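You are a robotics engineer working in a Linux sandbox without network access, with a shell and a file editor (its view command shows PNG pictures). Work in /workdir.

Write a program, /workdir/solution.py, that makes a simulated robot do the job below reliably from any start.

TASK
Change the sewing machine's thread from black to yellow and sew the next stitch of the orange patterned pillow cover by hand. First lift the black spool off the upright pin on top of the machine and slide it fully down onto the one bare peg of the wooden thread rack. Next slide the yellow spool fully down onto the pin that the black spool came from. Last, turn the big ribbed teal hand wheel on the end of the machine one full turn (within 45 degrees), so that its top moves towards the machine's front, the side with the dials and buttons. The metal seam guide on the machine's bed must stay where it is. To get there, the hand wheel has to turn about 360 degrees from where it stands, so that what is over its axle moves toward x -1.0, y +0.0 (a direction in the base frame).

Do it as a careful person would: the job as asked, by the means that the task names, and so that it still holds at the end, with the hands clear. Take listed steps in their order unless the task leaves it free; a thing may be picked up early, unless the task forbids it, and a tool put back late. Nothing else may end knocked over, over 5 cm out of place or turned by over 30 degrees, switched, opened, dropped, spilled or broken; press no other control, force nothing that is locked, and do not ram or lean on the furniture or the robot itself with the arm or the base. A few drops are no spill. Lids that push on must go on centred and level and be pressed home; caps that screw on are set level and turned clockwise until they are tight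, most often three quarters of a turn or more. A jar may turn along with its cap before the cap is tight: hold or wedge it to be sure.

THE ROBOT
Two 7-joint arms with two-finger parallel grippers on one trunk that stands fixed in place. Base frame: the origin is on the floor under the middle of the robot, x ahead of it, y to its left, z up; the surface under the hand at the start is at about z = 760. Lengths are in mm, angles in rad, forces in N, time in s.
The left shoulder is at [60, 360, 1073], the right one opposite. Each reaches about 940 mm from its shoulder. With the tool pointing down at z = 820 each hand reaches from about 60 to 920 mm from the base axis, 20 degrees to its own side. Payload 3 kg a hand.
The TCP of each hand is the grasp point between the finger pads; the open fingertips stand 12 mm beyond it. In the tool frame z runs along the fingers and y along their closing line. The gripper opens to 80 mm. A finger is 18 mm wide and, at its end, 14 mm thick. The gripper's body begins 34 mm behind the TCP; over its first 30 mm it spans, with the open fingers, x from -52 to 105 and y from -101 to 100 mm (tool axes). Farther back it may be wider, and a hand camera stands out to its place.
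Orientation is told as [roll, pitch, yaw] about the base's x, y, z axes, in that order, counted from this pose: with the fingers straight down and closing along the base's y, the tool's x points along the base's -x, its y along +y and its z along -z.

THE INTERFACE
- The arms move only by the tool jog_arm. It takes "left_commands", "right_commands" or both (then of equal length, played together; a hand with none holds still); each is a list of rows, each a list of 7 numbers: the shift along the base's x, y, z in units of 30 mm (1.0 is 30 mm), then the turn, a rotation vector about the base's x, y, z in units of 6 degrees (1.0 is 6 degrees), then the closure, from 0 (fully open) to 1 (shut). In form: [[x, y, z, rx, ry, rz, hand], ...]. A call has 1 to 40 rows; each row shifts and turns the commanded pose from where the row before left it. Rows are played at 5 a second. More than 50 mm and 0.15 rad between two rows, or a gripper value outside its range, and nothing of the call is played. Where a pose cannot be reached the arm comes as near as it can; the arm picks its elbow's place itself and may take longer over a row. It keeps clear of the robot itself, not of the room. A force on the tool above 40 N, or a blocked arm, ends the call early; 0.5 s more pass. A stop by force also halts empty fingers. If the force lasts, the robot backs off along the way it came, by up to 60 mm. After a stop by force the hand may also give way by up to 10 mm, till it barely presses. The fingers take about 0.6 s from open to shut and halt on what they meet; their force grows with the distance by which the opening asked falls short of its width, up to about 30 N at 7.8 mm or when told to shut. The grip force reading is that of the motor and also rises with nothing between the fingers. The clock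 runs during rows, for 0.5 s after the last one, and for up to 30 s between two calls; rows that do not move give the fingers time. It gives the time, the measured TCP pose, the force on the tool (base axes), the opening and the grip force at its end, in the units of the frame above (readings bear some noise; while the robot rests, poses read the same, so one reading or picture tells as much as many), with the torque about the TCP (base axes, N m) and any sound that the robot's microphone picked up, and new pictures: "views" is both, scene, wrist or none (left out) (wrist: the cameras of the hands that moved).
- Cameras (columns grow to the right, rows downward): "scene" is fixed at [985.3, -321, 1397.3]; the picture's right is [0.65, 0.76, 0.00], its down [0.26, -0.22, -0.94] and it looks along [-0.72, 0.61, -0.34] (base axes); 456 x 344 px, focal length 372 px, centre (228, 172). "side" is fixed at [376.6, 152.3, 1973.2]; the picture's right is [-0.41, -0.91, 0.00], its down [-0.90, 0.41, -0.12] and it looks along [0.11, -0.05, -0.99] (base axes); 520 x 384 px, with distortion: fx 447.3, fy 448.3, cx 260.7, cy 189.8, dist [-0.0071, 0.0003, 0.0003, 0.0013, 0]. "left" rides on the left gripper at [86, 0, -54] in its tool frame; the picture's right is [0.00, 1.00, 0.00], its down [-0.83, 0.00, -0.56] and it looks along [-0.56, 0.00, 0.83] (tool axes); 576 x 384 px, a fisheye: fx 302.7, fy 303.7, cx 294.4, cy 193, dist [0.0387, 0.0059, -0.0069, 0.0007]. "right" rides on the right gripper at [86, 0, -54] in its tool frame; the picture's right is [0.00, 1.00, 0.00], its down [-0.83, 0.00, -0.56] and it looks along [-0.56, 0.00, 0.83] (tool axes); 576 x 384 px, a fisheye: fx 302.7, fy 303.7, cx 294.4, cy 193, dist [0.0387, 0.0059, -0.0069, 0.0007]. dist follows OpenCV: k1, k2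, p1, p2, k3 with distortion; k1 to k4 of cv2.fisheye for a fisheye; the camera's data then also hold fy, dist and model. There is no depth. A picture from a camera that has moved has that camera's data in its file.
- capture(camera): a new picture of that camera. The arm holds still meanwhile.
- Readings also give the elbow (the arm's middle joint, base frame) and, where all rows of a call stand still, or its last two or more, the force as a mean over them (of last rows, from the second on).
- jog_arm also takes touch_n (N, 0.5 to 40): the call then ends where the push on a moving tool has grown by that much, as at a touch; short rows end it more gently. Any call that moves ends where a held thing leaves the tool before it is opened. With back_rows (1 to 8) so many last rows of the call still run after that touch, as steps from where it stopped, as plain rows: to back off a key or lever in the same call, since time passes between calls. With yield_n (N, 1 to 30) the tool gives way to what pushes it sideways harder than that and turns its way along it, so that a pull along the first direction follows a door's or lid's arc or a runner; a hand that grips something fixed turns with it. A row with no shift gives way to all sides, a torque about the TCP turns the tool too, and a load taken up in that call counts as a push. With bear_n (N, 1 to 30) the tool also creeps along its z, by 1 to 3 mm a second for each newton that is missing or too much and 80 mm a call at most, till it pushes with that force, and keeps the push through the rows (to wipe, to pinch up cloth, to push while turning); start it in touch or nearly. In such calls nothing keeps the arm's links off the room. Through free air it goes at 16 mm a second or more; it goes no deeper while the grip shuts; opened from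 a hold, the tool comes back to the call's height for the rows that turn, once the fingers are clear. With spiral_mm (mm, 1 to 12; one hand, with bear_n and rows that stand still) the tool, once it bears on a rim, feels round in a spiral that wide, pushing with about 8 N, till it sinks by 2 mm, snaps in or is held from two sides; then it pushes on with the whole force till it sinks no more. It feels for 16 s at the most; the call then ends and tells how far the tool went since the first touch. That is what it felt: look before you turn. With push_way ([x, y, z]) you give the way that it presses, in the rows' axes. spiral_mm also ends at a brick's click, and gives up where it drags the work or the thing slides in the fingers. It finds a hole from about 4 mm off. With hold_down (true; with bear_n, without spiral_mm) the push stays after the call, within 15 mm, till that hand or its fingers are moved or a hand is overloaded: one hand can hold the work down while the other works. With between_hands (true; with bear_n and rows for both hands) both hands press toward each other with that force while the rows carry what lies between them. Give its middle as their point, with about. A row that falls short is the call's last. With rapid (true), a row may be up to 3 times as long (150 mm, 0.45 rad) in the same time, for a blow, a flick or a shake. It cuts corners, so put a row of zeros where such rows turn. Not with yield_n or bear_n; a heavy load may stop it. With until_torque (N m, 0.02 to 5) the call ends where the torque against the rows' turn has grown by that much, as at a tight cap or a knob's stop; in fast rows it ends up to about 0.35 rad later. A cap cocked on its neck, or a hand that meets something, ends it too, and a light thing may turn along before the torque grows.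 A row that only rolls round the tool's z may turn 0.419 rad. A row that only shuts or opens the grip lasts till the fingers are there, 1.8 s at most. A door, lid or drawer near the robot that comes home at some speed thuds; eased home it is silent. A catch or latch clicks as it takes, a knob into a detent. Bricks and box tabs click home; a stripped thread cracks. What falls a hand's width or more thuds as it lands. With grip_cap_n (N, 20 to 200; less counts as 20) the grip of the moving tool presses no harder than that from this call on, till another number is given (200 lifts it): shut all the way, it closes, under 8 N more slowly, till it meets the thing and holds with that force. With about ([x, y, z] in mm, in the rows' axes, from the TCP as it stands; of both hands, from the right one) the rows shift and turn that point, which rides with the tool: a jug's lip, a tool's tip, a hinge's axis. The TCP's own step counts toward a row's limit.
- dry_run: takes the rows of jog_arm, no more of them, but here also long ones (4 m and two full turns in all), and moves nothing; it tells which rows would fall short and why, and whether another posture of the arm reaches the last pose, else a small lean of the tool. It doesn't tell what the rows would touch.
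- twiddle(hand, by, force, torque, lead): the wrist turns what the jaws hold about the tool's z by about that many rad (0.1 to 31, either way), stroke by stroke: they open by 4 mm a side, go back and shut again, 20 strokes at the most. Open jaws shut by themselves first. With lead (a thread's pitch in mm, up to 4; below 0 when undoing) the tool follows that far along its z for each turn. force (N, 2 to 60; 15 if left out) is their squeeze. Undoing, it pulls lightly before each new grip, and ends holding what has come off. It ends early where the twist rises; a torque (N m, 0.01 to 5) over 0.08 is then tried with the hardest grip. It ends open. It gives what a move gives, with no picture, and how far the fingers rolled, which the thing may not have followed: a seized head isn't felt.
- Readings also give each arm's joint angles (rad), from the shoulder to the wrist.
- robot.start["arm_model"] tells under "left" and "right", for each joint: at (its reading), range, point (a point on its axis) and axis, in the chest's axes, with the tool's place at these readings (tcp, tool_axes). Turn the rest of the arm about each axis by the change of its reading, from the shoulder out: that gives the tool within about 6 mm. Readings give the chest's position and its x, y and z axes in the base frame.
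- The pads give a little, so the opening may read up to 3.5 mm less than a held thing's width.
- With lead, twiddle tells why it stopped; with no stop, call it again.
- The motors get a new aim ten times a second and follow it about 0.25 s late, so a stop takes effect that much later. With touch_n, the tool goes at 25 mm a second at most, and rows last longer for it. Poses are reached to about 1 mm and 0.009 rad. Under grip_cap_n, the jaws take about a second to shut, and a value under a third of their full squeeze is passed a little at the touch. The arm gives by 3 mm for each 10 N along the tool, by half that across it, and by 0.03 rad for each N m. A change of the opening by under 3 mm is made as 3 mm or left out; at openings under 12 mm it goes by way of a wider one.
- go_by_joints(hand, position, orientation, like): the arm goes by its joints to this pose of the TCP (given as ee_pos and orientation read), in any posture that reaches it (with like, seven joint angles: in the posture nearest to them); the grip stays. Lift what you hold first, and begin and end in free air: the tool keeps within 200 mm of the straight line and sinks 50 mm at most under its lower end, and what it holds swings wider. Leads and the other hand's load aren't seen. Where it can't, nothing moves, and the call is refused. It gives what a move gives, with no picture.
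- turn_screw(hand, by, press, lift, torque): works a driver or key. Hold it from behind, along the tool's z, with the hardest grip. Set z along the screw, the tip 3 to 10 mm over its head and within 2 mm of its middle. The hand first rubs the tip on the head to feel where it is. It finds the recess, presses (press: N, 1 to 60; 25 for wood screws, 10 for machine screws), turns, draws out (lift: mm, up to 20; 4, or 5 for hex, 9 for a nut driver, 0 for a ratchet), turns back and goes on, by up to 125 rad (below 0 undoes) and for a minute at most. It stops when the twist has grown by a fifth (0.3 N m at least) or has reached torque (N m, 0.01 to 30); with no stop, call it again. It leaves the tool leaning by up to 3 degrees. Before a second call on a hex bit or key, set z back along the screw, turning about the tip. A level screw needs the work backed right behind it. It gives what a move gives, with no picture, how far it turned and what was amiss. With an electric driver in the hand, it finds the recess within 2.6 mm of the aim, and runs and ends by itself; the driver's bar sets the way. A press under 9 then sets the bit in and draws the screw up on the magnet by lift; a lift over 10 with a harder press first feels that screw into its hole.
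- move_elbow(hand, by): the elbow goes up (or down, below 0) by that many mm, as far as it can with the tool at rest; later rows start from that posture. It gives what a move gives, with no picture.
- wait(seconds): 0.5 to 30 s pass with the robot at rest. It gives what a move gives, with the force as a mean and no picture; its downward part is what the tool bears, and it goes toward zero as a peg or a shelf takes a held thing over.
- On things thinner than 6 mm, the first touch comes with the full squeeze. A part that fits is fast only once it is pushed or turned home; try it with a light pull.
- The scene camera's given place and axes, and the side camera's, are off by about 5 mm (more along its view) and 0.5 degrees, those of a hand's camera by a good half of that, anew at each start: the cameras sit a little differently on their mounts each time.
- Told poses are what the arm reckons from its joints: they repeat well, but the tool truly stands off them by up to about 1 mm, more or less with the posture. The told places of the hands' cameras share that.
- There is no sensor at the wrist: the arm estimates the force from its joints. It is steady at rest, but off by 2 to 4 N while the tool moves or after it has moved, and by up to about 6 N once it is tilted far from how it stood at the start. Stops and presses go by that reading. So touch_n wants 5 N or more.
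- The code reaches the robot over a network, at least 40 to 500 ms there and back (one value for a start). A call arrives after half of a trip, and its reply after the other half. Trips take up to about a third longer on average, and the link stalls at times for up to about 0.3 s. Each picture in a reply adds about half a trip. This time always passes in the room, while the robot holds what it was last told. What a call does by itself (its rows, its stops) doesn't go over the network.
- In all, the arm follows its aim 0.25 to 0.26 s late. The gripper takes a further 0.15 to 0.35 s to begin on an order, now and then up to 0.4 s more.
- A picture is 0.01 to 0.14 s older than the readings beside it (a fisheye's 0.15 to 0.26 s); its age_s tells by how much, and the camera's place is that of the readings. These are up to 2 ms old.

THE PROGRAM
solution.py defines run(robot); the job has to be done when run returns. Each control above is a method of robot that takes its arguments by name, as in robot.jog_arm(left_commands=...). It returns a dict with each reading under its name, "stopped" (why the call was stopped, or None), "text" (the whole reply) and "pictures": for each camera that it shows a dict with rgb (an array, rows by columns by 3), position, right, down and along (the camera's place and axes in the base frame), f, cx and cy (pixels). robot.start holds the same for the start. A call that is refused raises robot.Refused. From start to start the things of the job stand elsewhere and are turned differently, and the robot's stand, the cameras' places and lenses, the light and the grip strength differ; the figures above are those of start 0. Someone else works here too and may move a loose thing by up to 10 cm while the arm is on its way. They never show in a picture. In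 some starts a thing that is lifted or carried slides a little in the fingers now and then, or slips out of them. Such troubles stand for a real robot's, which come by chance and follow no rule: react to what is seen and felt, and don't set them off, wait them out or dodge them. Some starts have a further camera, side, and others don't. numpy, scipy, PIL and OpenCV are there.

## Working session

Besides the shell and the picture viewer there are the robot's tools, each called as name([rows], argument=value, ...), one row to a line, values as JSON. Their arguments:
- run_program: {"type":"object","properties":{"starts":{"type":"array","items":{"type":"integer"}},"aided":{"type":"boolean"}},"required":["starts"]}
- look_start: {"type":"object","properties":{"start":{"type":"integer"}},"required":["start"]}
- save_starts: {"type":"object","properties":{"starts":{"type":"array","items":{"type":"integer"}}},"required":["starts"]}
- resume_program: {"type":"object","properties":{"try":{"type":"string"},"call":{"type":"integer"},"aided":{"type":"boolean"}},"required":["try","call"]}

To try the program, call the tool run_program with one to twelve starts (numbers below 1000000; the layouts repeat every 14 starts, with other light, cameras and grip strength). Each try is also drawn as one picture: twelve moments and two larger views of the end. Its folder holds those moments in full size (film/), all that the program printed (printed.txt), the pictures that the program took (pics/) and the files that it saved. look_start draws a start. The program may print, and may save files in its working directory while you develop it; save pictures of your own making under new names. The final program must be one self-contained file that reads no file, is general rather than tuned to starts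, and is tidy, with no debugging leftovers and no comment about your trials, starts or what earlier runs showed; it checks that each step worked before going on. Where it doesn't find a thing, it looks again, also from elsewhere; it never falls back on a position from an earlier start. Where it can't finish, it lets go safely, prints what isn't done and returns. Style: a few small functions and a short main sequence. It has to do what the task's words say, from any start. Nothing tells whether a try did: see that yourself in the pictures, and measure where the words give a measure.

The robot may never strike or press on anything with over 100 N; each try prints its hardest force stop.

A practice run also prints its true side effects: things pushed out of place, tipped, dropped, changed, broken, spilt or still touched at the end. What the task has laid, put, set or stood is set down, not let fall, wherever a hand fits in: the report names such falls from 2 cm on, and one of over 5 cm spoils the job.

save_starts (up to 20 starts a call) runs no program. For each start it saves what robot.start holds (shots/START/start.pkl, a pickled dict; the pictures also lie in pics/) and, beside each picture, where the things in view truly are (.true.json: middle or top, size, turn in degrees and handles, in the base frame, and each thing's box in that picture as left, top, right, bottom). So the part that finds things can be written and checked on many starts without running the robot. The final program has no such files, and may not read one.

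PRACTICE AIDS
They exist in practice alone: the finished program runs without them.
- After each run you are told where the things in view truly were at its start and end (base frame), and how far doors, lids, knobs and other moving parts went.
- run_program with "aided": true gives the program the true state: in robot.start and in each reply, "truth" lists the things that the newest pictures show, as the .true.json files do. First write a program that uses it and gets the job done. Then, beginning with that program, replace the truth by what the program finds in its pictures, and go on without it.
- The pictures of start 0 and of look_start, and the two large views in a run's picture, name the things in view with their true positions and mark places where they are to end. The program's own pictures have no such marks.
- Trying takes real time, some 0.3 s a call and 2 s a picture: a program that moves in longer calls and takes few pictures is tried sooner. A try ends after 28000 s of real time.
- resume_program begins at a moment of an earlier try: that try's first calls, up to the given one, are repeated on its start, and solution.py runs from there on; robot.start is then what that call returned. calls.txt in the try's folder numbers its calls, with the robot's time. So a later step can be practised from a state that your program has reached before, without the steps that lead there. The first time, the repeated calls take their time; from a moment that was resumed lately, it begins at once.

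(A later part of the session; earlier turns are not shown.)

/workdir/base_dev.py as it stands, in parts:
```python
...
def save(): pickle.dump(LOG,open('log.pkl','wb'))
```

View /workdir/runs/018_start37/film.png

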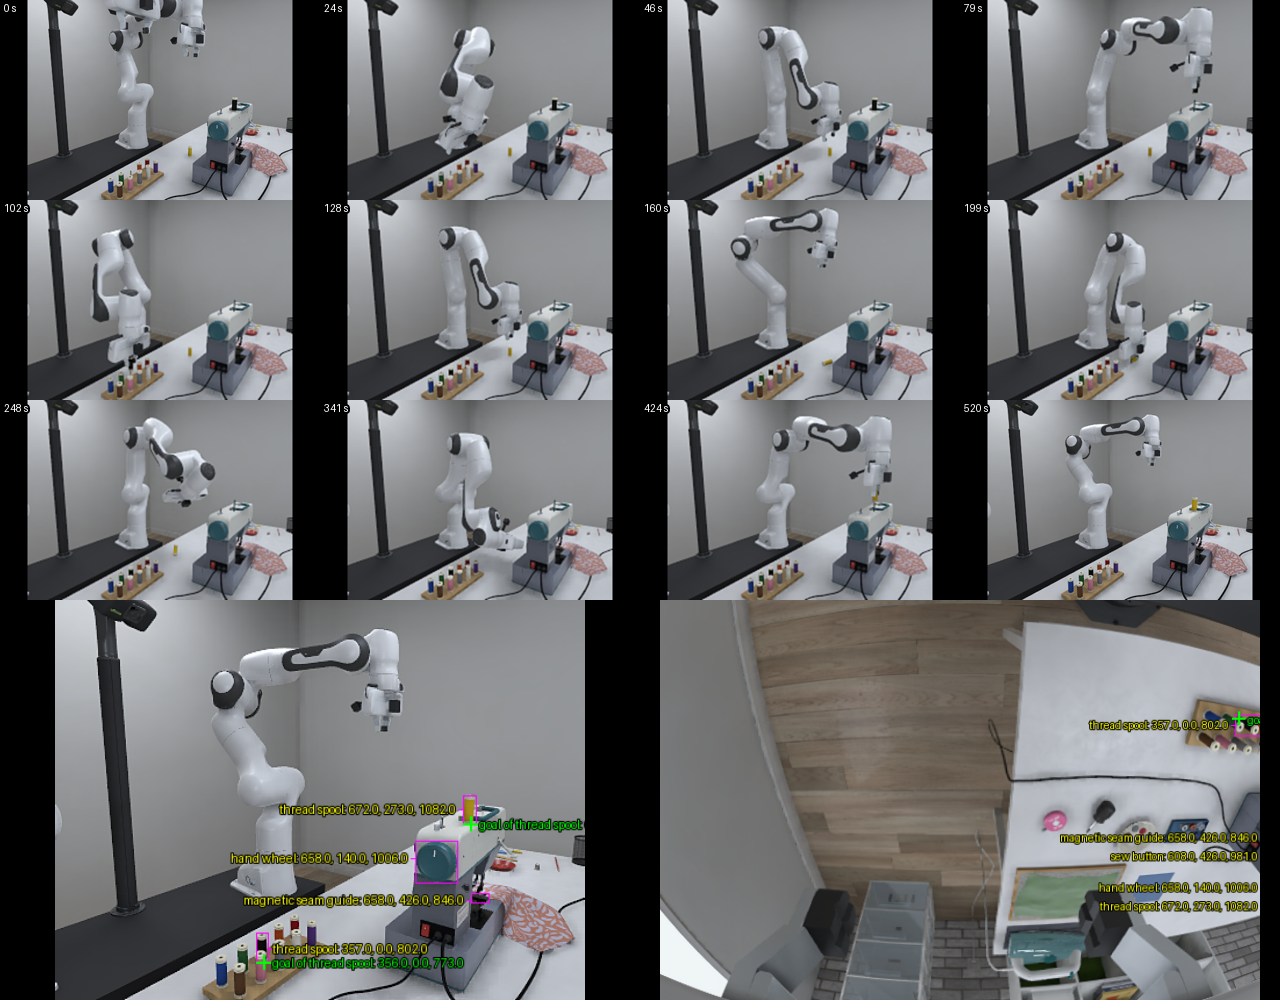

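View /workdir/runs/018_start43/film.png

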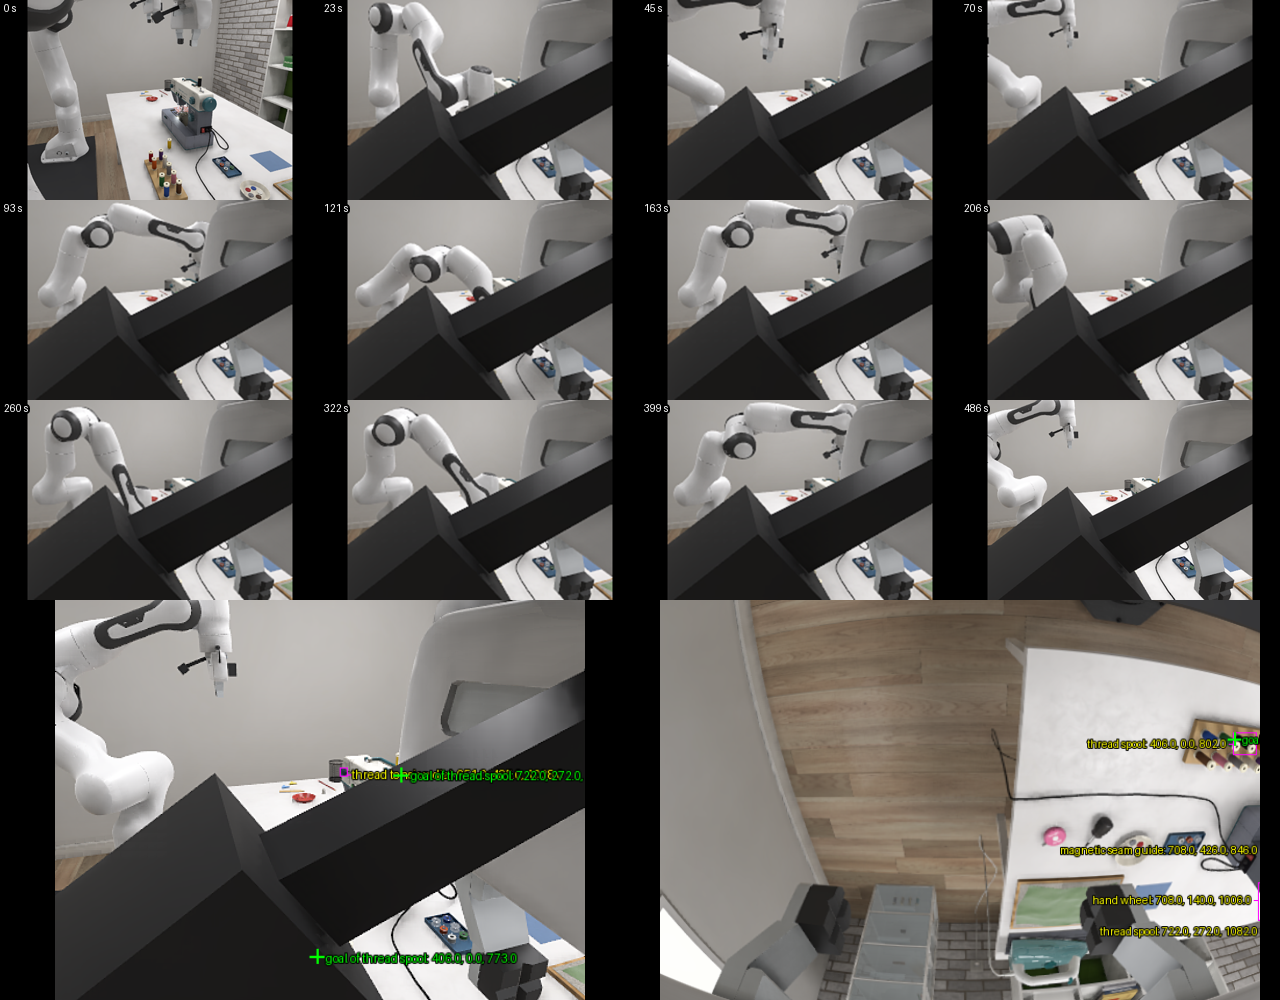

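run_program(starts=[15,46,47,48,49,50,51,52,53,54,57,59])

```text
start 15: the program ran to its end; ended at 309 s after 153 calls; force stops 0; side effects: none; picture: runs/019_start15/film.png
truly, at the start (base frame, mm): thread spool middle [722.0, 272.0, 1082.0], turned -90.0 degrees; middle front peg of the thread rack top [406.0, 0.0, 773.0], turned -90.0 degrees; thread spool middle [531.0, 200.0, 788.0], turned -24.0 degrees; spool pin top [722.0, 272.0, 1054.0], turned -90.0 degrees; hand wheel middle [708.0, 140.0, 1006.0], turned to 0.0 degrees (shut 0.0, open 360.0); magnetic seam guide middle [708.0, 426.0, 846.0], turned -90.0 degrees; carrying handle middle [735.0, 365.0, 1060.0], turned to -0.0 degrees (shut 0.0, open 90.0); winder spindle middle [692.0, 204.0, 1062.0], turned to -0.0 degrees (shut 0.0, open 360.0); thread tension dial middle [651.0, 495.0, 1008.0], turned to 0.0 degrees (shut -80.0, open 80.0); speed slider middle [654.0, 352.0, 982.0], slid to 0.0 (shut 0.0, open 48.0); reverse button middle [658.0, 396.0, 981.0], slid to -0.0 (shut 0.0, open 4.0); sew button middle [658.0, 426.0, 981.0], slid to -0.0 (shut 0.0, open 4.0); stitch pattern dial middle [651.0, 210.0, 1008.0], turned to -60.0 degrees (shut -60.0, open 60.0)
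truly, at the end (base frame, mm): thread spool middle [406.0, 0.0, 802.0], turned -90.0 degrees; middle front peg of the thread rack top [406.0, 0.0, 773.0], turned -90.0 degrees; thread spool middle [722.0, 272.0, 1082.0], turned -22.0 degrees; spool pin top [722.0, 272.0, 1054.0], turned -90.0 degrees; hand wheel middle [708.0, 140.0, 1006.0], turned to 359.0 degrees (shut 0.0, open 360.0); magnetic seam guide middle [708.0, 426.0, 846.0], turned -90.0 degrees; thread tension dial middle [651.0, 495.0, 1008.0], turned to 0.0 degrees (shut -80.0, open 80.0); take-up lever middle [659.0, 461.0, 1019.0], slid to 0.1 (shut -38.0, open 2.0)
truly, parts that move: hand wheel turns from 0 (shut) to 360 (open) degrees: 0 at the start, 0 to 359 on the way, 359 at the end; carrying handle turns from 0 (shut) to 90 (open) degrees: -0 at the start, -0 to -0 on the way, -0 at the end; winder spindle turns from 0 (shut) to 360 (open) degrees: -0 at the start, -0 to -0 on the way, 0 at the end; thread tension dial turns from -80 (shut) to 80 (open) degrees: 0 at the start, 0 to 0 on the way, 0 at the end; speed slider slides from 0 (shut) to 48 (open) mm: 0 at the start, 0 to 0 on the way, 0 at the end; reverse button slides from 0 (shut) to 4 (open) mm: -0 at the start, -0 to -0 on the way, -0 at the end; sew button slides from 0 (shut) to 4 (open) mm: -0 at the start, -0 to -0 on the way, -0 at the end; stitch pattern dial turns from -60 (shut) to 60 (open) degrees: -60 at the start, -60 to -60 on the way, -60 at the end
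Done.

start 46: the program ran to its end; ended at 284 s after 153 calls; force stops 0; side effects: none; picture: runs/019_start46/film.png
truly, at the start (base frame, mm): thread spool middle [672.0, 272.0, 1082.0], turned -90.0 degrees; middle front peg of the thread rack top [356.0, 0.0, 773.0], turned -90.0 degrees; thread spool middle [464.0, 312.0, 788.0], turned -54.0 degrees; spool pin top [672.0, 272.0, 1054.0], turned -90.0 degrees; hand wheel middle [658.0, 140.0, 1006.0], turned to 0.0 degrees (shut 0.0, open 360.0); magnetic seam guide middle [658.0, 426.0, 846.0], turned -90.0 degrees; carrying handle middle [685.0, 365.0, 1060.0], turned to -0.0 degrees (shut 0.0, open 90.0); thread tension dial middle [601.0, 495.0, 1008.0], turned to 0.0 degrees (shut -80.0, open 80.0); winder spindle middle [642.0, 204.0, 1062.0], turned to -0.0 degrees (shut 0.0, open 360.0); reverse button middle [608.0, 396.0, 981.0], slid to -0.0 (shut 0.0, open 4.0); speed slider middle [604.0, 352.0, 982.0], slid to 0.0 (shut 0.0, open 48.0); sew button middle [608.0, 426.0, 981.0], slid to -0.0 (shut 0.0, open 4.0); stitch pattern dial middle [601.0, 210.0, 1008.0], turned to -60.0 degrees (shut -60.0, open 60.0); needle bar middle [651.0, 448.0, 895.0], slid to -0.0 (shut -18.0, open 13.0)
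truly, at the end (base frame, mm): thread spool middle [356.0, -1.0, 802.0], turned -90.0 degrees; middle front peg of the thread rack top [356.0, 0.0, 773.0], turned -90.0 degrees; thread spool middle [673.0, 272.0, 1082.0], turned -55.0 degrees; spool pin top [672.0, 272.0, 1054.0], turned -90.0 degrees; hand wheel middle [658.0, 140.0, 1006.0], turned to 360.9 degrees (shut 0.0, open 360.0); magnetic seam guide middle [658.0, 426.0, 846.0], turned -90.0 degrees; thread tension dial middle [601.0, 495.0, 1008.0], turned to 0.0 degrees (shut -80.0, open 80.0); take-up lever middle [609.0, 461.0, 1018.0], slid to -0.1 (shut -38.0, open 2.0); sew button middle [608.0, 426.0, 981.0], slid to -0.0 (shut 0.0, open 4.0)
truly, parts that move: hand wheel turns from 0 (shut) to 360 (open) degrees: 0 at the start, 0 to 360.9 on the way, 360.9 at the end; carrying handle turns from 0 (shut) to 90 (open) degrees: -0 at the start, -0 to -0 on the way, -0 at the end; thread tension dial turns from -80 (shut) to 80 (open) degrees: 0 at the start, 0 to 0 on the way, 0 at the end; winder spindle turns from 0 (shut) to 360 (open) degrees: -0 at the start, -0 to -0 on the way, 0 at the end; reverse button slides from 0 (shut) to 4 (open) mm: -0 at the start, -0 to -0 on the way, -0 at the end; speed slider slides from 0 (shut) to 48 (open) mm: 0 at the start, 0 to 0 on the way, 0 at the end; sew button slides from 0 (shut) to 4 (open) mm: -0 at the start, -0 to -0 on the way, -0 at the end; stitch pattern dial turns from -60 (shut) to 60 (open) degrees: -60 at the start, -60 to -60 on the way, -60 at the end
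Done.

start 47: the program ran to its end; ended at 321 s after 149 calls; force stops 0; side effects: none; picture: runs/019_start47/film.png
truly, at the start (base frame, mm): thread spool middle [622.0, 272.0, 1082.0], turned -90.0 degrees; middle front peg of the thread rack top [306.0, 0.0, 773.0], turned -90.0 degrees; thread spool middle [442.0, 228.0, 788.0], turned 70.0 degrees; spool pin top [622.0, 272.0, 1054.0], turned -90.0 degrees; hand wheel middle [608.0, 140.0, 1006.0], turned to 0.0 degrees (shut 0.0, open 360.0); magnetic seam guide middle [608.0, 426.0, 846.0], turned -90.0 degrees; winder spindle middle [592.0, 204.0, 1062.0], turned to -0.0 degrees (shut 0.0, open 360.0); stitch pattern dial middle [551.0, 210.0, 1008.0], turned to -60.0 degrees (shut -60.0, open 60.0); carrying handle middle [635.0, 365.0, 1060.0], turned to -0.0 degrees (shut 0.0, open 90.0); speed slider middle [554.0, 352.0, 982.0], slid to 0.0 (shut 0.0, open 48.0); reverse button middle [558.0, 396.0, 981.0], slid to -0.0 (shut 0.0, open 4.0)
truly, at the end (base frame, mm): thread spool middle [306.0, 0.0, 802.0], turned -89.0 degrees; middle front peg of the thread rack top [306.0, 0.0, 773.0], turned -90.0 degrees; thread spool middle [623.0, 272.0, 1082.0], turned 68.0 degrees; spool pin top [622.0, 272.0, 1054.0], turned -90.0 degrees; hand wheel middle [608.0, 140.0, 1006.0], turned to 360.9 degrees (shut 0.0, open 360.0); magnetic seam guide middle [608.0, 426.0, 846.0], turned -90.0 degrees; thread tension dial middle [551.0, 495.0, 1008.0], turned to -0.0 degrees (shut -80.0, open 80.0); take-up lever middle [559.0, 461.0, 1018.0], slid to -0.1 (shut -38.0, open 2.0); sew button middle [558.0, 426.0, 981.0], slid to -0.0 (shut 0.0, open 4.0); reverse button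 middle [558.0, 396.0, 981.0], slid to -0.0 (shut 0.0, open 4.0); speed slider middle [554.0, 352.0, 982.0], slid to 0.0 (shut 0.0, open 48.0)
truly, parts that move: hand wheel turns from 0 (shut) to 360 (open) degrees: 0 at the start, 0 to 360.9 on the way, 360.9 at the end; winder spindle turns from 0 (shut) to 360 (open) degrees: -0 at the start, -0 to -0 on the way, -0 at the end; stitch pattern dial turns from -60 (shut) to 60 (open) degrees: -60 at the start, -60 to -60 on the way, -60 at the end; carrying handle turns from 0 (shut) to 90 (open) degrees: -0 at the start, -0 to -0 on the way, -0 at the end; speed slider slides from 0 (shut) to 48 (open) mm: 0 at the start, 0 to 0 on the way, 0 at the end; reverse button slides from 0 (shut) to 4 (open) mm: -0 at the start, -0 to -0 on the way, -0 at the end; stitch length dial turns from -90 (shut) to 90 (open) degrees: -30 at the start, -30 to -30 on the way, -30 at the end; sew button slides from 0 (shut) to 4 (open) mm: -0 at the start, -0 to -0 on the way, -0 at the end
Done.

start 48: the program ran to its end; ended at 320 s after 149 calls; force stops 0; side effects: none; picture: runs/019_start48/film.png
truly, at the start (base frame, mm): thread spool middle [722.0, 272.0, 1082.0], turned -90.0 degrees; middle front peg of the thread rack top [406.0, 0.0, 773.0], turned -90.0 degrees; thread spool middle [496.0, 393.0, 788.0], turned 11.0 degrees; spool pin top [722.0, 272.0, 1054.0], turned -90.0 degrees; hand wheel middle [708.0, 140.0, 1006.0], turned to 0.0 degrees (shut 0.0, open 360.0); magnetic seam guide middle [708.0, 426.0, 846.0], turned -90.0 degrees; winder spindle middle [692.0, 204.0, 1062.0], turned to -0.0 degrees (shut 0.0, open 360.0); carrying handle middle [735.0, 365.0, 1060.0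], turned to -0.0 degrees (shut 0.0, open 90.0); stitch pattern dial middle [651.0, 210.0, 1008.0], turned to -60.0 degrees (shut -60.0, open 60.0)
truly, at the end (base frame, mm): thread spool middle [406.0, 0.0, 802.0], turned -90.0 degrees; middle front peg of the thread rack top [406.0, 0.0, 773.0], turned -90.0 degrees; thread spool middle [723.0, 272.0, 1082.0], turned 15.0 degrees; spool pin top [722.0, 272.0, 1054.0], turned -90.0 degrees; hand wheel middle [708.0, 140.0, 1006.0], turned to 358.3 degrees (shut 0.0, open 360.0); magnetic seam guide middle [708.0, 426.0, 846.0], turned -90.0 degrees; thread tension dial middle [651.0, 495.0, 1008.0], turned to -0.0 degrees (shut -80.0, open 80.0); take-up lever middle [659.0, 461.0, 1019.0], slid to 0.2 (shut -38.0, open 2.0)
truly, parts that move: hand wheel turns from 0 (shut) to 360 (open) degrees: 0 at the start, 0 to 358.3 on the way, 358.3 at the end; winder spindle turns from 0 (shut) to 360 (open) degrees: -0 at the start, -0 to -0 on the way, -0 at the end; carrying handle turns from 0 (shut) to 90 (open) degrees: -0 at the start, -0 to -0 on the way, -0 at the end; stitch pattern dial turns from -60 (shut) to 60 (open) degrees: -60 at the start, -60 to -60 on the way, -60 at the end; speed slider slides from 0 (shut) to 48 (open) mm: 0 at the start, 0 to 0 on the way, 0 at the end; stitch length dial turns from -90 (shut) to 90 (open) degrees: -30 at the start, -30 to -30 on the way, -30 at the end; reverse button slides from 0 (shut) to 4 (open) mm: -0 at the start, -0 to -0 on the way, -0 at the end; sew button slides from 0 (shut) to 4 (open) mm: -0 at the start, -0 to -0 on the way, -0 at the end
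Done.

start 49: the program ran to its end; ended at 324 s after 153 calls; force stops 0; side effects: none; picture: runs/019_start49/film.png
truly, at the start (base frame, mm): thread spool middle [672.0, 222.0, 1082.0], turned -90.0 degrees; middle front peg of the thread rack top [356.0, -50.0, 773.0], turned -90.0 degrees; thread spool middle [490.0, 248.0, 788.0], turned 156.0 degrees; spool pin top [672.0, 222.0, 1054.0], turned -90.0 degrees; hand wheel middle [658.0, 90.0, 1006.0], turned to 0.0 degrees (shut 0.0, open 360.0); magnetic seam guide middle [658.0, 376.0, 846.0], turned -90.0 degrees; carrying handle middle [685.0, 315.0, 1060.0], turned to -0.0 degrees (shut 0.0, open 90.0); thread tension dial middle [601.0, 445.0, 1008.0], turned to 0.0 degrees (shut -80.0, open 80.0); winder spindle middle [642.0, 154.0, 1062.0], turned to -0.0 degrees (shut 0.0, open 360.0); speed slider middle [604.0, 302.0, 982.0], slid to 0.0 (shut 0.0, open 48.0); reverse button middle [608.0, 346.0, 981.0], slid to -0.0 (shut 0.0, open 4.0); sew button middle [608.0, 376.0, 981.0], slid to -0.0 (shut 0.0, open 4.0); stitch pattern dial middle [601.0, 160.0, 1008.0], turned to -60.0 degrees (shut -60.0, open 60.0)
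truly, at the end (base frame, mm): thread spool middle [356.0, -50.0, 802.0], turned -90.0 degrees; middle front peg of the thread rack top [356.0, -50.0, 773.0], turned -90.0 degrees; thread spool middle [673.0, 222.0, 1082.0], turned 157.0 degrees; spool pin top [672.0, 222.0, 1054.0], turned -90.0 degrees; hand wheel middle [658.0, 90.0, 1006.0], turned to 356.9 degrees (shut 0.0, open 360.0); magnetic seam guide middle [658.0, 376.0, 846.0], turned -90.0 degrees; thread tension dial middle [601.0, 445.0, 1008.0], turned to -0.0 degrees (shut -80.0, open 80.0); take-up lever middle [609.0, 411.0, 1019.0], slid to 0.3 (shut -38.0, open 2.0)
truly, parts that move: hand wheel turns from 0 (shut) to 360 (open) degrees: 0 at the start, 0 to 356.9 on the way, 356.9 at the end; carrying handle turns from 0 (shut) to 90 (open) degrees: -0 at the start, -0 to -0 on the way, -0 at the end; thread tension dial turns from -80 (shut) to 80 (open) degrees: 0 at the start, 0 to 0 on the way, -0 at the end; winder spindle turns from 0 (shut) to 360 (open) degrees: -0 at the start, -0 to -0 on the way, -0 at the end; speed slider slides from 0 (shut) to 48 (open) mm: 0 at the start, 0 to 0 on the way, 0 at the end; reverse button slides from 0 (shut) to 4 (open) mm: -0 at the start, -0 to -0 on the way, -0 at the end; sew button slides from 0 (shut) to 4 (open) mm: -0 at the start, -0 to -0 on the way, -0 at the end; stitch pattern dial turns from -60 (shut) to 60 (open) degrees: -60 at the start, -60 to -60 on the way, -60 at the end
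Done.

start 50: the program ran to its end; ended at 281 s after 149 calls; force stops 0; side effects: none; picture: runs/019_start50/film.png
truly, at the start (base frame, mm): thread spool middle [672.0, 322.0, 1082.0], turned -90.0 degrees; middle front peg of the thread rack top [356.0, 50.0, 773.0], turned -90.0 degrees; thread spool middle [467.0, 320.0, 788.0], turned 89.0 degrees; spool pin top [672.0, 322.0, 1054.0], turned -90.0 degrees; hand wheel middle [658.0, 190.0, 1006.0], turned to 0.0 degrees (shut 0.0, open 360.0); magnetic seam guide middle [658.0, 476.0, 846.0], turned -90.0 degrees; winder spindle middle [642.0, 254.0, 1062.0], turned to -0.0 degrees (shut 0.0, open 360.0); carrying handle middle [685.0, 415.0, 1060.0], turned to -0.0 degrees (shut 0.0, open 90.0); stitch pattern dial middle [601.0, 260.0, 1008.0], turned to -60.0 degrees (shut -60.0, open 60.0); speed slider middle [604.0, 402.0, 982.0], slid to 0.0 (shut 0.0, open 48.0); thread tension dial middle [601.0, 545.0, 1008.0], turned to 0.0 degrees (shut -80.0, open 80.0); reverse button middle [608.0, 446.0, 981.0], slid to -0.0 (shut 0.0, open 4.0); sew button middle [608.0, 476.0, 981.0], slid to -0.0 (shut 0.0, open 4.0)
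truly, at the end (base frame, mm): thread spool middle [356.0, 50.0, 802.0], turned -90.0 degrees; middle front peg of the thread rack top [356.0, 50.0, 773.0], turned -90.0 degrees; thread spool middle [673.0, 322.0, 1082.0], turned 89.0 degrees; spool pin top [672.0, 322.0, 1054.0], turned -90.0 degrees; hand wheel middle [658.0, 190.0, 1006.0], turned to 360.3 degrees (shut 0.0, open 360.0); magnetic seam guide middle [658.0, 476.0, 846.0], turned -90.0 degrees; thread tension dial middle [601.0, 545.0, 1008.0], turned to 0.0 degrees (shut -80.0, open 80.0); take-up lever middle [609.0, 511.0, 1018.0], slid to -0.0 (shut -38.0, open 2.0); sew button middle [608.0, 476.0, 981.0], slid to -0.0 (shut 0.0, open 4.0); reverse button middle [608.0, 446.0, 981.0], slid to -0.0 (shut 0.0, open 4.0)
truly, parts that move: hand wheel turns from 0 (shut) to 360 (open) degrees: 0 at the start, 0 to 360.3 on the way, 360.3 at the end; winder spindle turns from 0 (shut) to 360 (open) degrees: -0 at the start, -0 to -0 on the way, -0 at the end; carrying handle turns from 0 (shut) to 90 (open) degrees: -0 at the start, -0 to -0 on the way, -0 at the end; stitch pattern dial turns from -60 (shut) to 60 (open) degrees: -60 at the start, -60 to -60 on the way, -60 at the end; speed slider slides from 0 (shut) to 48 (open) mm: 0 at the start, 0 to 0 on the way, 0 at the end; thread tension dial turns from -80 (shut) to 80 (open) degrees: 0 at the start, 0 to 0 on the way, 0 at the end; reverse button slides from 0 (shut) to 4 (open) mm: -0 at the start, -0 to -0 on the way, -0 at the end; sew button slides from 0 (shut) to 4 (open) mm: -0 at the start, -0 to -0 on the way, -0 at the end
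Done.

start 51: the program ran to its end; ended at 276 s after 149 calls; force stops 0; side effects: none; picture: runs/019_start51/film.png
truly, at the start (base frame, mm): thread spool middle [672.0, 272.0, 1082.0], turned -90.0 degrees; middle front peg of the thread rack top [356.0, 0.0, 773.0], turned -90.0 degrees; thread spool middle [430.0, 369.0, 788.0], turned 48.0 degrees; spool pin top [672.0, 272.0, 1054.0], turned -90.0 degrees; hand wheel middle [658.0, 140.0, 1006.0], turned to 0.0 degrees (shut 0.0, open 360.0); magnetic seam guide middle [658.0, 426.0, 846.0], turned -90.0 degrees; winder spindle middle [642.0, 204.0, 1062.0], turned to -0.0 degrees (shut 0.0, open 360.0); carrying handle middle [685.0, 365.0, 1060.0], turned to -0.0 degrees (shut 0.0, open 90.0); stitch pattern dial middle [601.0, 210.0, 1008.0], turned to -60.0 degrees (shut -60.0, open 60.0); speed slider middle [604.0, 352.0, 982.0], slid to 0.0 (shut 0.0, open 48.0); reverse button middle [608.0, 396.0, 981.0], slid to -0.0 (shut 0.0, open 4.0); thread tension dial middle [601.0, 495.0, 1008.0], turned to 0.0 degrees (shut -80.0, open 80.0); sew button middle [608.0, 426.0, 981.0], slid to -0.0 (shut 0.0, open 4.0)
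truly, at the end (base frame, mm): thread spool middle [356.0, 0.0, 802.0], turned -91.0 degrees; middle front peg of the thread rack top [356.0, 0.0, 773.0], turned -90.0 degrees; thread spool middle [672.0, 272.0, 1082.0], turned 49.0 degrees; spool pin top [672.0, 272.0, 1054.0], turned -90.0 degrees; hand wheel middle [658.0, 140.0, 1006.0], turned to 358.7 degrees (shut 0.0, open 360.0); magnetic seam guide middle [658.0, 426.0, 846.0], turned -90.0 degrees; thread tension dial middle [601.0, 495.0, 1008.0], turned to 0.0 degrees (shut -80.0, open 80.0); take-up lever middle [609.0, 461.0, 1019.0], slid to 0.1 (shut -38.0, open 2.0); sew button middle [608.0, 426.0, 981.0], slid to -0.0 (shut 0.0, open 4.0)
truly, parts that move: hand wheel turns from 0 (shut) to 360 (open) degrees: 0 at the start, 0 to 358.7 on the way, 358.7 at the end; winder spindle turns from 0 (shut) to 360 (open) degrees: -0 at the start, -0 to -0 on the way, 0 at the end; carrying handle turns from 0 (shut) to 90 (open) degrees: -0 at the start, -0 to -0 on the way, -0 at the end; stitch pattern dial turns from -60 (shut) to 60 (open) degrees: -60 at the start, -60 to -60 on the way, -60 at the end; speed slider slides from 0 (shut) to 48 (open) mm: 0 at the start, 0 to 0 on the way, 0 at the end; reverse button slides from 0 (shut) to 4 (open) mm: -0 at the start, -0 to -0 on the way, -0 at the end; thread tension dial turns from -80 (shut) to 80 (open) degrees: 0 at the start, 0 to 0 on the way, 0 at the end; sew button slides from 0 (shut) to 4 (open) mm: -0 at the start, -0 to -0 on the way, -0 at the end
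Done.

start 52: the program ran to its end; ended at 332 s after 153 calls; force stops 0; side effects: none; picture: runs/019_start52/film.png
truly, at the start (base frame, mm): thread spool middle [672.0, 272.0, 1082.0], turned -90.0 degrees; middle front peg of the thread rack top [356.0, 0.0, 773.0], turned -90.0 degrees; thread spool middle [483.0, 435.0, 788.0], turned -128.0 degrees; spool pin top [672.0, 272.0, 1054.0], turned -90.0 degrees; hand wheel middle [658.0, 140.0, 1006.0], turned to 0.0 degrees (shut 0.0, open 360.0); magnetic seam guide middle [658.0, 426.0, 846.0], turned -90.0 degrees; carrying handle middle [685.0, 365.0, 1060.0], turned to -0.0 degrees (shut 0.0, open 90.0); thread tension dial middle [601.0, 495.0, 1008.0], turned to 0.0 degrees (shut -80.0, open 80.0); winder spindle middle [642.0, 204.0, 1062.0], turned to -0.0 degrees (shut 0.0, open 360.0); sew button middle [608.0, 426.0, 981.0], slid to -0.0 (shut 0.0, open 4.0); reverse button middle [608.0, 396.0, 981.0], slid to -0.0 (shut 0.0, open 4.0); speed slider middle [604.0, 352.0, 982.0], slid to 0.0 (shut 0.0, open 48.0); stitch pattern dial middle [601.0, 210.0, 1008.0], turned to -60.0 degrees (shut -60.0, open 60.0)
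truly, at the end (base frame, mm): thread spool middle [356.0, 0.0, 802.0], turned -90.0 degrees; middle front peg of the thread rack top [356.0, 0.0, 773.0], turned -90.0 degrees; thread spool middle [672.0, 272.0, 1082.0], turned -126.0 degrees; spool pin top [672.0, 272.0, 1054.0], turned -90.0 degrees; hand wheel middle [658.0, 140.0, 1006.0], turned to 358.1 degrees (shut 0.0, open 360.0); magnetic seam guide middle [658.0, 426.0, 846.0], turned -90.0 degrees; thread tension dial middle [601.0, 495.0, 1008.0], turned to -0.0 degrees (shut -80.0, open 80.0); take-up lever middle [609.0, 461.0, 1019.0], slid to 0.2 (shut -38.0, open 2.0); sew button middle [608.0, 426.0, 981.0], slid to -0.0 (shut 0.0, open 4.0)
truly, parts that move: hand wheel turns from 0 (shut) to 360 (open) degrees: 0 at the start, 0 to 358.1 on the way, 358.1 at the end; carrying handle turns from 0 (shut) to 90 (open) degrees: -0 at the start, -0 to -0 on the way, -0 at the end; thread tension dial turns from -80 (shut) to 80 (open) degrees: 0 at the start, 0 to 0 on the way, -0 at the end; winder spindle turns from 0 (shut) to 360 (open) degrees: -0 at the start, -0 to -0 on the way, -0 at the end; sew button slides from 0 (shut) to 4 (open) mm: -0 at the start, -0 to -0 on the way, -0 at the end; reverse button slides from 0 (shut) to 4 (open) mm: -0 at the start, -0 to -0 on the way, -0 at the end; speed slider slides from 0 (shut) to 48 (open) mm: 0 at the start, 0 to 0 on the way, 0 at the end; stitch pattern dial turns from -60 (shut) to 60 (open) degrees: -60 at the start, -60 to -60 on the way, -60 at the end
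Done.

start 53: the program ran to its end; ended at 278 s after 153 calls; force stops 0; side effects: none; picture: runs/019_start53/film.png
truly, at the start (base frame, mm): thread spool middle [672.0, 322.0, 1082.0], turned -90.0 degrees; middle front peg of the thread rack top [356.0, 50.0, 773.0], turned -90.0 degrees; thread spool middle [427.0, 513.0, 788.0], turned -38.0 degrees; spool pin top [672.0, 322.0, 1054.0], turned -90.0 degrees; hand wheel middle [658.0, 190.0, 1006.0], turned to 0.0 degrees (shut 0.0, open 360.0); magnetic seam guide middle [658.0, 476.0, 846.0], turned -90.0 degrees; carrying handle middle [685.0, 415.0, 1060.0], turned to -0.0 degrees (shut 0.0, open 90.0); thread tension dial middle [601.0, 545.0, 1008.0], turned to 0.0 degrees (shut -80.0, open 80.0); winder spindle middle [642.0, 254.0, 1062.0], turned to -0.0 degrees (shut 0.0, open 360.0); reverse button middle [608.0, 446.0, 981.0], slid to -0.0 (shut 0.0, open 4.0); sew button middle [608.0, 476.0, 981.0], slid to -0.0 (shut 0.0, open 4.0); speed slider middle [604.0, 402.0, 982.0], slid to 0.0 (shut 0.0, open 48.0); stitch pattern dial middle [601.0, 260.0, 1008.0], turned to -60.0 degrees (shut -60.0, open 60.0)
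truly, at the end (base frame, mm): thread spool middle [356.0, 49.0, 802.0], turned -90.0 degrees; middle front peg of the thread rack top [356.0, 50.0, 773.0], turned -90.0 degrees; thread spool middle [672.0, 322.0, 1082.0], turned -38.0 degrees; spool pin top [672.0, 322.0, 1054.0], turned -90.0 degrees; hand wheel middle [658.0, 190.0, 1006.0], turned to 359.9 degrees (shut 0.0, open 360.0); magnetic seam guide middle [658.0, 476.0, 846.0], turned -90.0 degrees; thread tension dial middle [601.0, 545.0, 1008.0], turned to 0.0 degrees (shut -80.0, open 80.0); take-up lever middle [609.0, 511.0, 1019.0], slid to 0.0 (shut -38.0, open 2.0); sew button middle [608.0, 476.0, 981.0], slid to -0.0 (shut 0.0, open 4.0); reverse button middle [608.0, 446.0, 981.0], slid to -0.0 (shut 0.0, open 4.0)
truly, parts that move: hand wheel turns from 0 (shut) to 360 (open) degrees: 0 at the start, 0 to 359.9 on the way, 359.9 at the end; carrying handle turns from 0 (shut) to 90 (open) degrees: -0 at the start, -0 to -0 on the way, -0 at the end; thread tension dial turns from -80 (shut) to 80 (open) degrees: 0 at the start, 0 to 0 on the way, 0 at the end; winder spindle turns from 0 (shut) to 360 (open) degrees: -0 at the start, -0 to -0 on the way, 0 at the end; reverse button slides from 0 (shut) to 4 (open) mm: -0 at the start, -0 to -0 on the way, -0 at the end; sew button slides from 0 (shut) to 4 (open) mm: -0 at the start, -0 to -0 on the way, -0 at the end; speed slider slides from 0 (shut) to 48 (open) mm: 0 at the start, 0 to 0 on the way, 0 at the end; stitch pattern dial turns from -60 (shut) to 60 (open) degrees: -60 at the start, -60 to -60 on the way, -60 at the end
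Done.

start 54: the program ran to its end; ended at 309 s after 157 calls; force stops 0; side effects: none; picture: runs/019_start54/film.png
truly, at the start (base frame, mm): thread spool middle [672.0, 272.0, 1082.0], turned -90.0 degrees; middle front peg of the thread rack top [356.0, 0.0, 773.0], turned -90.0 degrees; thread spool middle [476.0, 298.0, 788.0], turned -106.0 degrees; spool pin top [672.0, 272.0, 1054.0], turned -90.0 degrees; hand wheel middle [658.0, 140.0, 1006.0], turned to 0.0 degrees (shut 0.0, open 360.0); magnetic seam guide middle [658.0, 426.0, 846.0], turned -90.0 degrees; winder spindle middle [642.0, 204.0, 1062.0], turned to -0.0 degrees (shut 0.0, open 360.0); carrying handle middle [685.0, 365.0, 1060.0], turned to -0.0 degrees (shut 0.0, open 90.0); stitch pattern dial middle [601.0, 210.0, 1008.0], turned to -60.0 degrees (shut -60.0, open 60.0); speed slider middle [604.0, 352.0, 982.0], slid to 0.0 (shut 0.0, open 48.0); reverse button middle [608.0, 396.0, 981.0], slid to -0.0 (shut 0.0, open 4.0); sew button middle [608.0, 426.0, 981.0], slid to -0.0 (shut 0.0, open 4.0); thread tension dial middle [601.0, 495.0, 1008.0], turned to 0.0 degrees (shut -80.0, open 80.0); stitch length dial middle [602.0, 210.0, 916.0], turned to -30.0 degrees (shut -90.0, open 90.0)
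truly, at the end (base frame, mm): thread spool middle [356.0, 0.0, 802.0], turned -90.0 degrees; middle front peg of the thread rack top [356.0, 0.0, 773.0], turned -90.0 degrees; thread spool middle [673.0, 272.0, 1082.0], turned -112.0 degrees; spool pin top [672.0, 272.0, 1054.0], turned -90.0 degrees; hand wheel middle [658.0, 140.0, 1006.0], turned to 358.2 degrees (shut 0.0, open 360.0); magnetic seam guide middle [658.0, 426.0, 846.0], turned -90.0 degrees; thread tension dial middle [601.0, 495.0, 1008.0], turned to -0.0 degrees (shut -80.0, open 80.0); take-up lever middle [609.0, 461.0, 1019.0], slid to 0.2 (shut -38.0, open 2.0); sew button middle [608.0, 426.0, 981.0], slid to -0.0 (shut 0.0, open 4.0)
truly, parts that move: hand wheel turns from 0 (shut) to 360 (open) degrees: 0 at the start, 0 to 358.2 on the way, 358.2 at the end; winder spindle turns from 0 (shut) to 360 (open) degrees: -0 at the start, -0 to -0 on the way, -0 at the end; carrying handle turns from 0 (shut) to 90 (open) degrees: -0 at the start, -0 to -0 on the way, -0 at the end; stitch pattern dial turns from -60 (shut) to 60 (open) degrees: -60 at the start, -60 to -60 on the way, -60 at the end; speed slider slides from 0 (shut) to 48 (open) mm: 0 at the start, 0 to 0 on the way, 0 at the end; reverse button slides from 0 (shut) to 4 (open) mm: -0 at the start, -0 to -0 on the way, -0 at the end; sew button slides from 0 (shut) to 4 (open) mm: -0 at the start, -0 to -0 on the way, -0 at the end; thread tension dial turns from -80 (shut) to 80 (open) degrees: 0 at the start, 0 to 0 on the way, -0 at the end
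Done.

start 57: the program ran to its end; ended at 294 s after 153 calls; force stops 0; side effects: none; picture: runs/019_start57/film.png
truly, at the start (base frame, mm): thread spool middle [722.0, 272.0, 1082.0], turned -90.0 degrees; middle front peg of the thread rack top [406.0, 0.0, 773.0], turned -90.0 degrees; thread spool middle [531.0, 200.0, 788.0], turned -24.0 degrees; spool pin top [722.0, 272.0, 1054.0], turned -90.0 degrees; hand wheel middle [708.0, 140.0, 1006.0], turned to 0.0 degrees (shut 0.0, open 360.0); magnetic seam guide middle [708.0, 426.0, 846.0], turned -90.0 degrees; winder spindle middle [692.0, 204.0, 1062.0], turned to -0.0 degrees (shut 0.0, open 360.0); carrying handle middle [735.0, 365.0, 1060.0], turned to -0.0 degrees (shut 0.0, open 90.0); stitch pattern dial middle [651.0, 210.0, 1008.0], turned to -60.0 degrees (shut -60.0, open 60.0); speed slider middle [654.0, 352.0, 982.0], slid to 0.0 (shut 0.0, open 48.0); reverse button middle [658.0, 396.0, 981.0], slid to -0.0 (shut 0.0, open 4.0); sew button middle [658.0, 426.0, 981.0], slid to -0.0 (shut 0.0, open 4.0); thread tension dial middle [651.0, 495.0, 1008.0], turned to 0.0 degrees (shut -80.0, open 80.0); stitch length dial middle [652.0, 210.0, 916.0], turned to -30.0 degrees (shut -90.0, open 90.0)
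truly, at the end (base frame, mm): thread spool middle [406.0, -1.0, 802.0], turned -90.0 degrees; middle front peg of the thread rack top [407.0, 0.0, 773.0], turned -90.0 degrees; thread spool middle [722.0, 271.0, 1082.0], turned -22.0 degrees; spool pin top [722.0, 272.0, 1054.0], turned -90.0 degrees; hand wheel middle [708.0, 140.0, 1006.0], turned to 357.7 degrees (shut 0.0, open 360.0); magnetic seam guide middle [708.0, 426.0, 846.0], turned -90.0 degrees; thread tension dial middle [651.0, 495.0, 1008.0], turned to 0.0 degrees (shut -80.0, open 80.0); take-up lever middle [659.0, 461.0, 1019.0], slid to 0.2 (shut -38.0, open 2.0)
truly, parts that move: hand wheel turns from 0 (shut) to 360 (open) degrees: 0 at the start, 0 to 357.7 on the way, 357.7 at the end; winder spindle turns from 0 (shut) to 360 (open) degrees: -0 at the start, -0 to -0 on the way, 0 at the end; carrying handle turns from 0 (shut) to 90 (open) degrees: -0 at the start, -0 to -0 on the way, -0 at the end; stitch pattern dial turns from -60 (shut) to 60 (open) degrees: -60 at the start, -60 to -60 on the way, -60 at the end; speed slider slides from 0 (shut) to 48 (open) mm: 0 at the start, 0 to 0 on the way, 0 at the end; reverse button slides from 0 (shut) to 4 (open) mm: -0 at the start, -0 to -0 on the way, -0 at the end; sew button slides from 0 (shut) to 4 (open) mm: -0 at the start, -0 to -0 on the way, -0 at the end; thread tension dial turns from -80 (shut) to 80 (open) degrees: 0 at the start, 0 to 0 on the way, 0 at the end
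Done.

start 59: the program ran to its end; ended at 280 s after 157 calls; force stops 0; side effects: none; picture: runs/019_start59/film.png
truly, at the start (base frame, mm): thread spool middle [722.0, 322.0, 1082.0], turned -90.0 degrees; middle front peg of the thread rack top [406.0, 50.0, 773.0], turned -90.0 degrees; thread spool middle [530.0, 295.0, 788.0], turned -80.0 degrees; spool pin top [722.0, 322.0, 1054.0], turned -90.0 degrees; hand wheel middle [708.0, 190.0, 1006.0], turned to 0.0 degrees (shut 0.0, open 360.0); magnetic seam guide middle [708.0, 476.0, 846.0], turned -90.0 degrees; winder spindle middle [692.0, 254.0, 1062.0], turned to -0.0 degrees (shut 0.0, open 360.0); stitch pattern dial middle [651.0, 260.0, 1008.0], turned to -60.0 degrees (shut -60.0, open 60.0); carrying handle middle [735.0, 415.0, 1060.0], turned to -0.0 degrees (shut 0.0, open 90.0); speed slider middle [654.0, 402.0, 982.0], slid to 0.0 (shut 0.0, open 48.0); reverse button middle [658.0, 446.0, 981.0], slid to -0.0 (shut 0.0, open 4.0); sew button middle [658.0, 476.0, 981.0], slid to -0.0 (shut 0.0, open 4.0); thread tension dial middle [651.0, 545.0, 1008.0], turned to 0.0 degrees (shut -80.0, open 80.0)
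truly, at the end (base frame, mm): thread spool middle [406.0, 50.0, 802.0], turned -90.0 degrees; middle front peg of the thread rack top [406.0, 50.0, 773.0], turned -90.0 degrees; thread spool middle [722.0, 322.0, 1082.0], turned -78.0 degrees; spool pin top [722.0, 322.0, 1054.0], turned -90.0 degrees; hand wheel middle [708.0, 190.0, 1006.0], turned to 362.1 degrees (shut 0.0, open 360.0); magnetic seam guide middle [708.0, 476.0, 846.0], turned -90.0 degrees; thread tension dial middle [651.0, 545.0, 1008.0], turned to -0.0 degrees (shut -80.0, open 80.0); take-up lever middle [659.0, 511.0, 1018.0], slid to -0.2 (shut -38.0, open 2.0)
truly, parts that move: hand wheel turns from 0 (shut) to 360 (open) degrees: 0 at the start, 0 to 362.1 on the way, 362.1 at the end; winder spindle turns from 0 (shut) to 360 (open) degrees: -0 at the start, -0 to -0 on the way, 0 at the end; stitch pattern dial turns from -60 (shut) to 60 (open) degrees: -60 at the start, -60 to -60 on the way, -60 at the end; carrying handle turns from 0 (shut) to 90 (open) degrees: -0 at the start, -0 to -0 on the way, -0 at the end; speed slider slides from 0 (shut) to 48 (open) mm: 0 at the start, 0 to 0 on the way, 0 at the end; reverse button slides from 0 (shut) to 4 (open) mm: -0 at the start, -0 to -0 on the way, -0 at the end; sew button slides from 0 (shut) to 4 (open) mm: -0 at the start, -0 to -0 on the way, -0 at the end; thread tension dial turns from -80 (shut) to 80 (open) degrees: 0 at the start, 0 to 0 on the way, -0 at the end
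Done.
```

```bash
cd /workdir; md5sum solution.py runs/019_start59/solution.py runs/018_start34/solution.py; grep -c "trace\|DBG\|pickle\|open(\|truth" solution.py; grep -H "Trying\|Stopped\|Not done\|Could not" runs/01[89]_start*/printed.txt; python - <<'EOF'
from PIL import Image, ImageDraw
import glob
ds=sorted(glob.glob('/workdir/runs/019_start*'))
S=Image.new('RGB',(4*400,3*300))
for i,d in enumerate(ds):
    im=Image.open(sorted(glob.glob(d+'/film/*.png'))[-1]).convert('RGB').resize((400,300))
    ImageDraw.Draw(im).text((4,4),d.split('_')[-1],fill=(255,0,0))
    S.paste(im,(400*(i%4),300*(i//4)))
S.save('/workdir/view/ends019.png')
EOF
```

```text
d53a85648d134714ba677231a2ce0a70  solution.py
d53a85648d134714ba677231a2ce0a70  runs/019_start59/solution.py
d53a85648d134714ba677231a2ce0a70  runs/018_start34/solution.py
0
runs/018_start37/printed.txt:Trying again: the spool is not in the fingers.
runs/018_start37/printed.txt:Trying again: the left arm did not get to its goal.
runs/018_start39/printed.txt:Trying again: the spool is not in the fingers.
runs/018_start39/printed.txt:Trying again: the spool is not in the fingers.
runs/018_start43/printed.txt:Trying again: the spool is not in the fingers.
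runs/018_start43/printed.txt:Trying again: the spool is not in the fingers.
```

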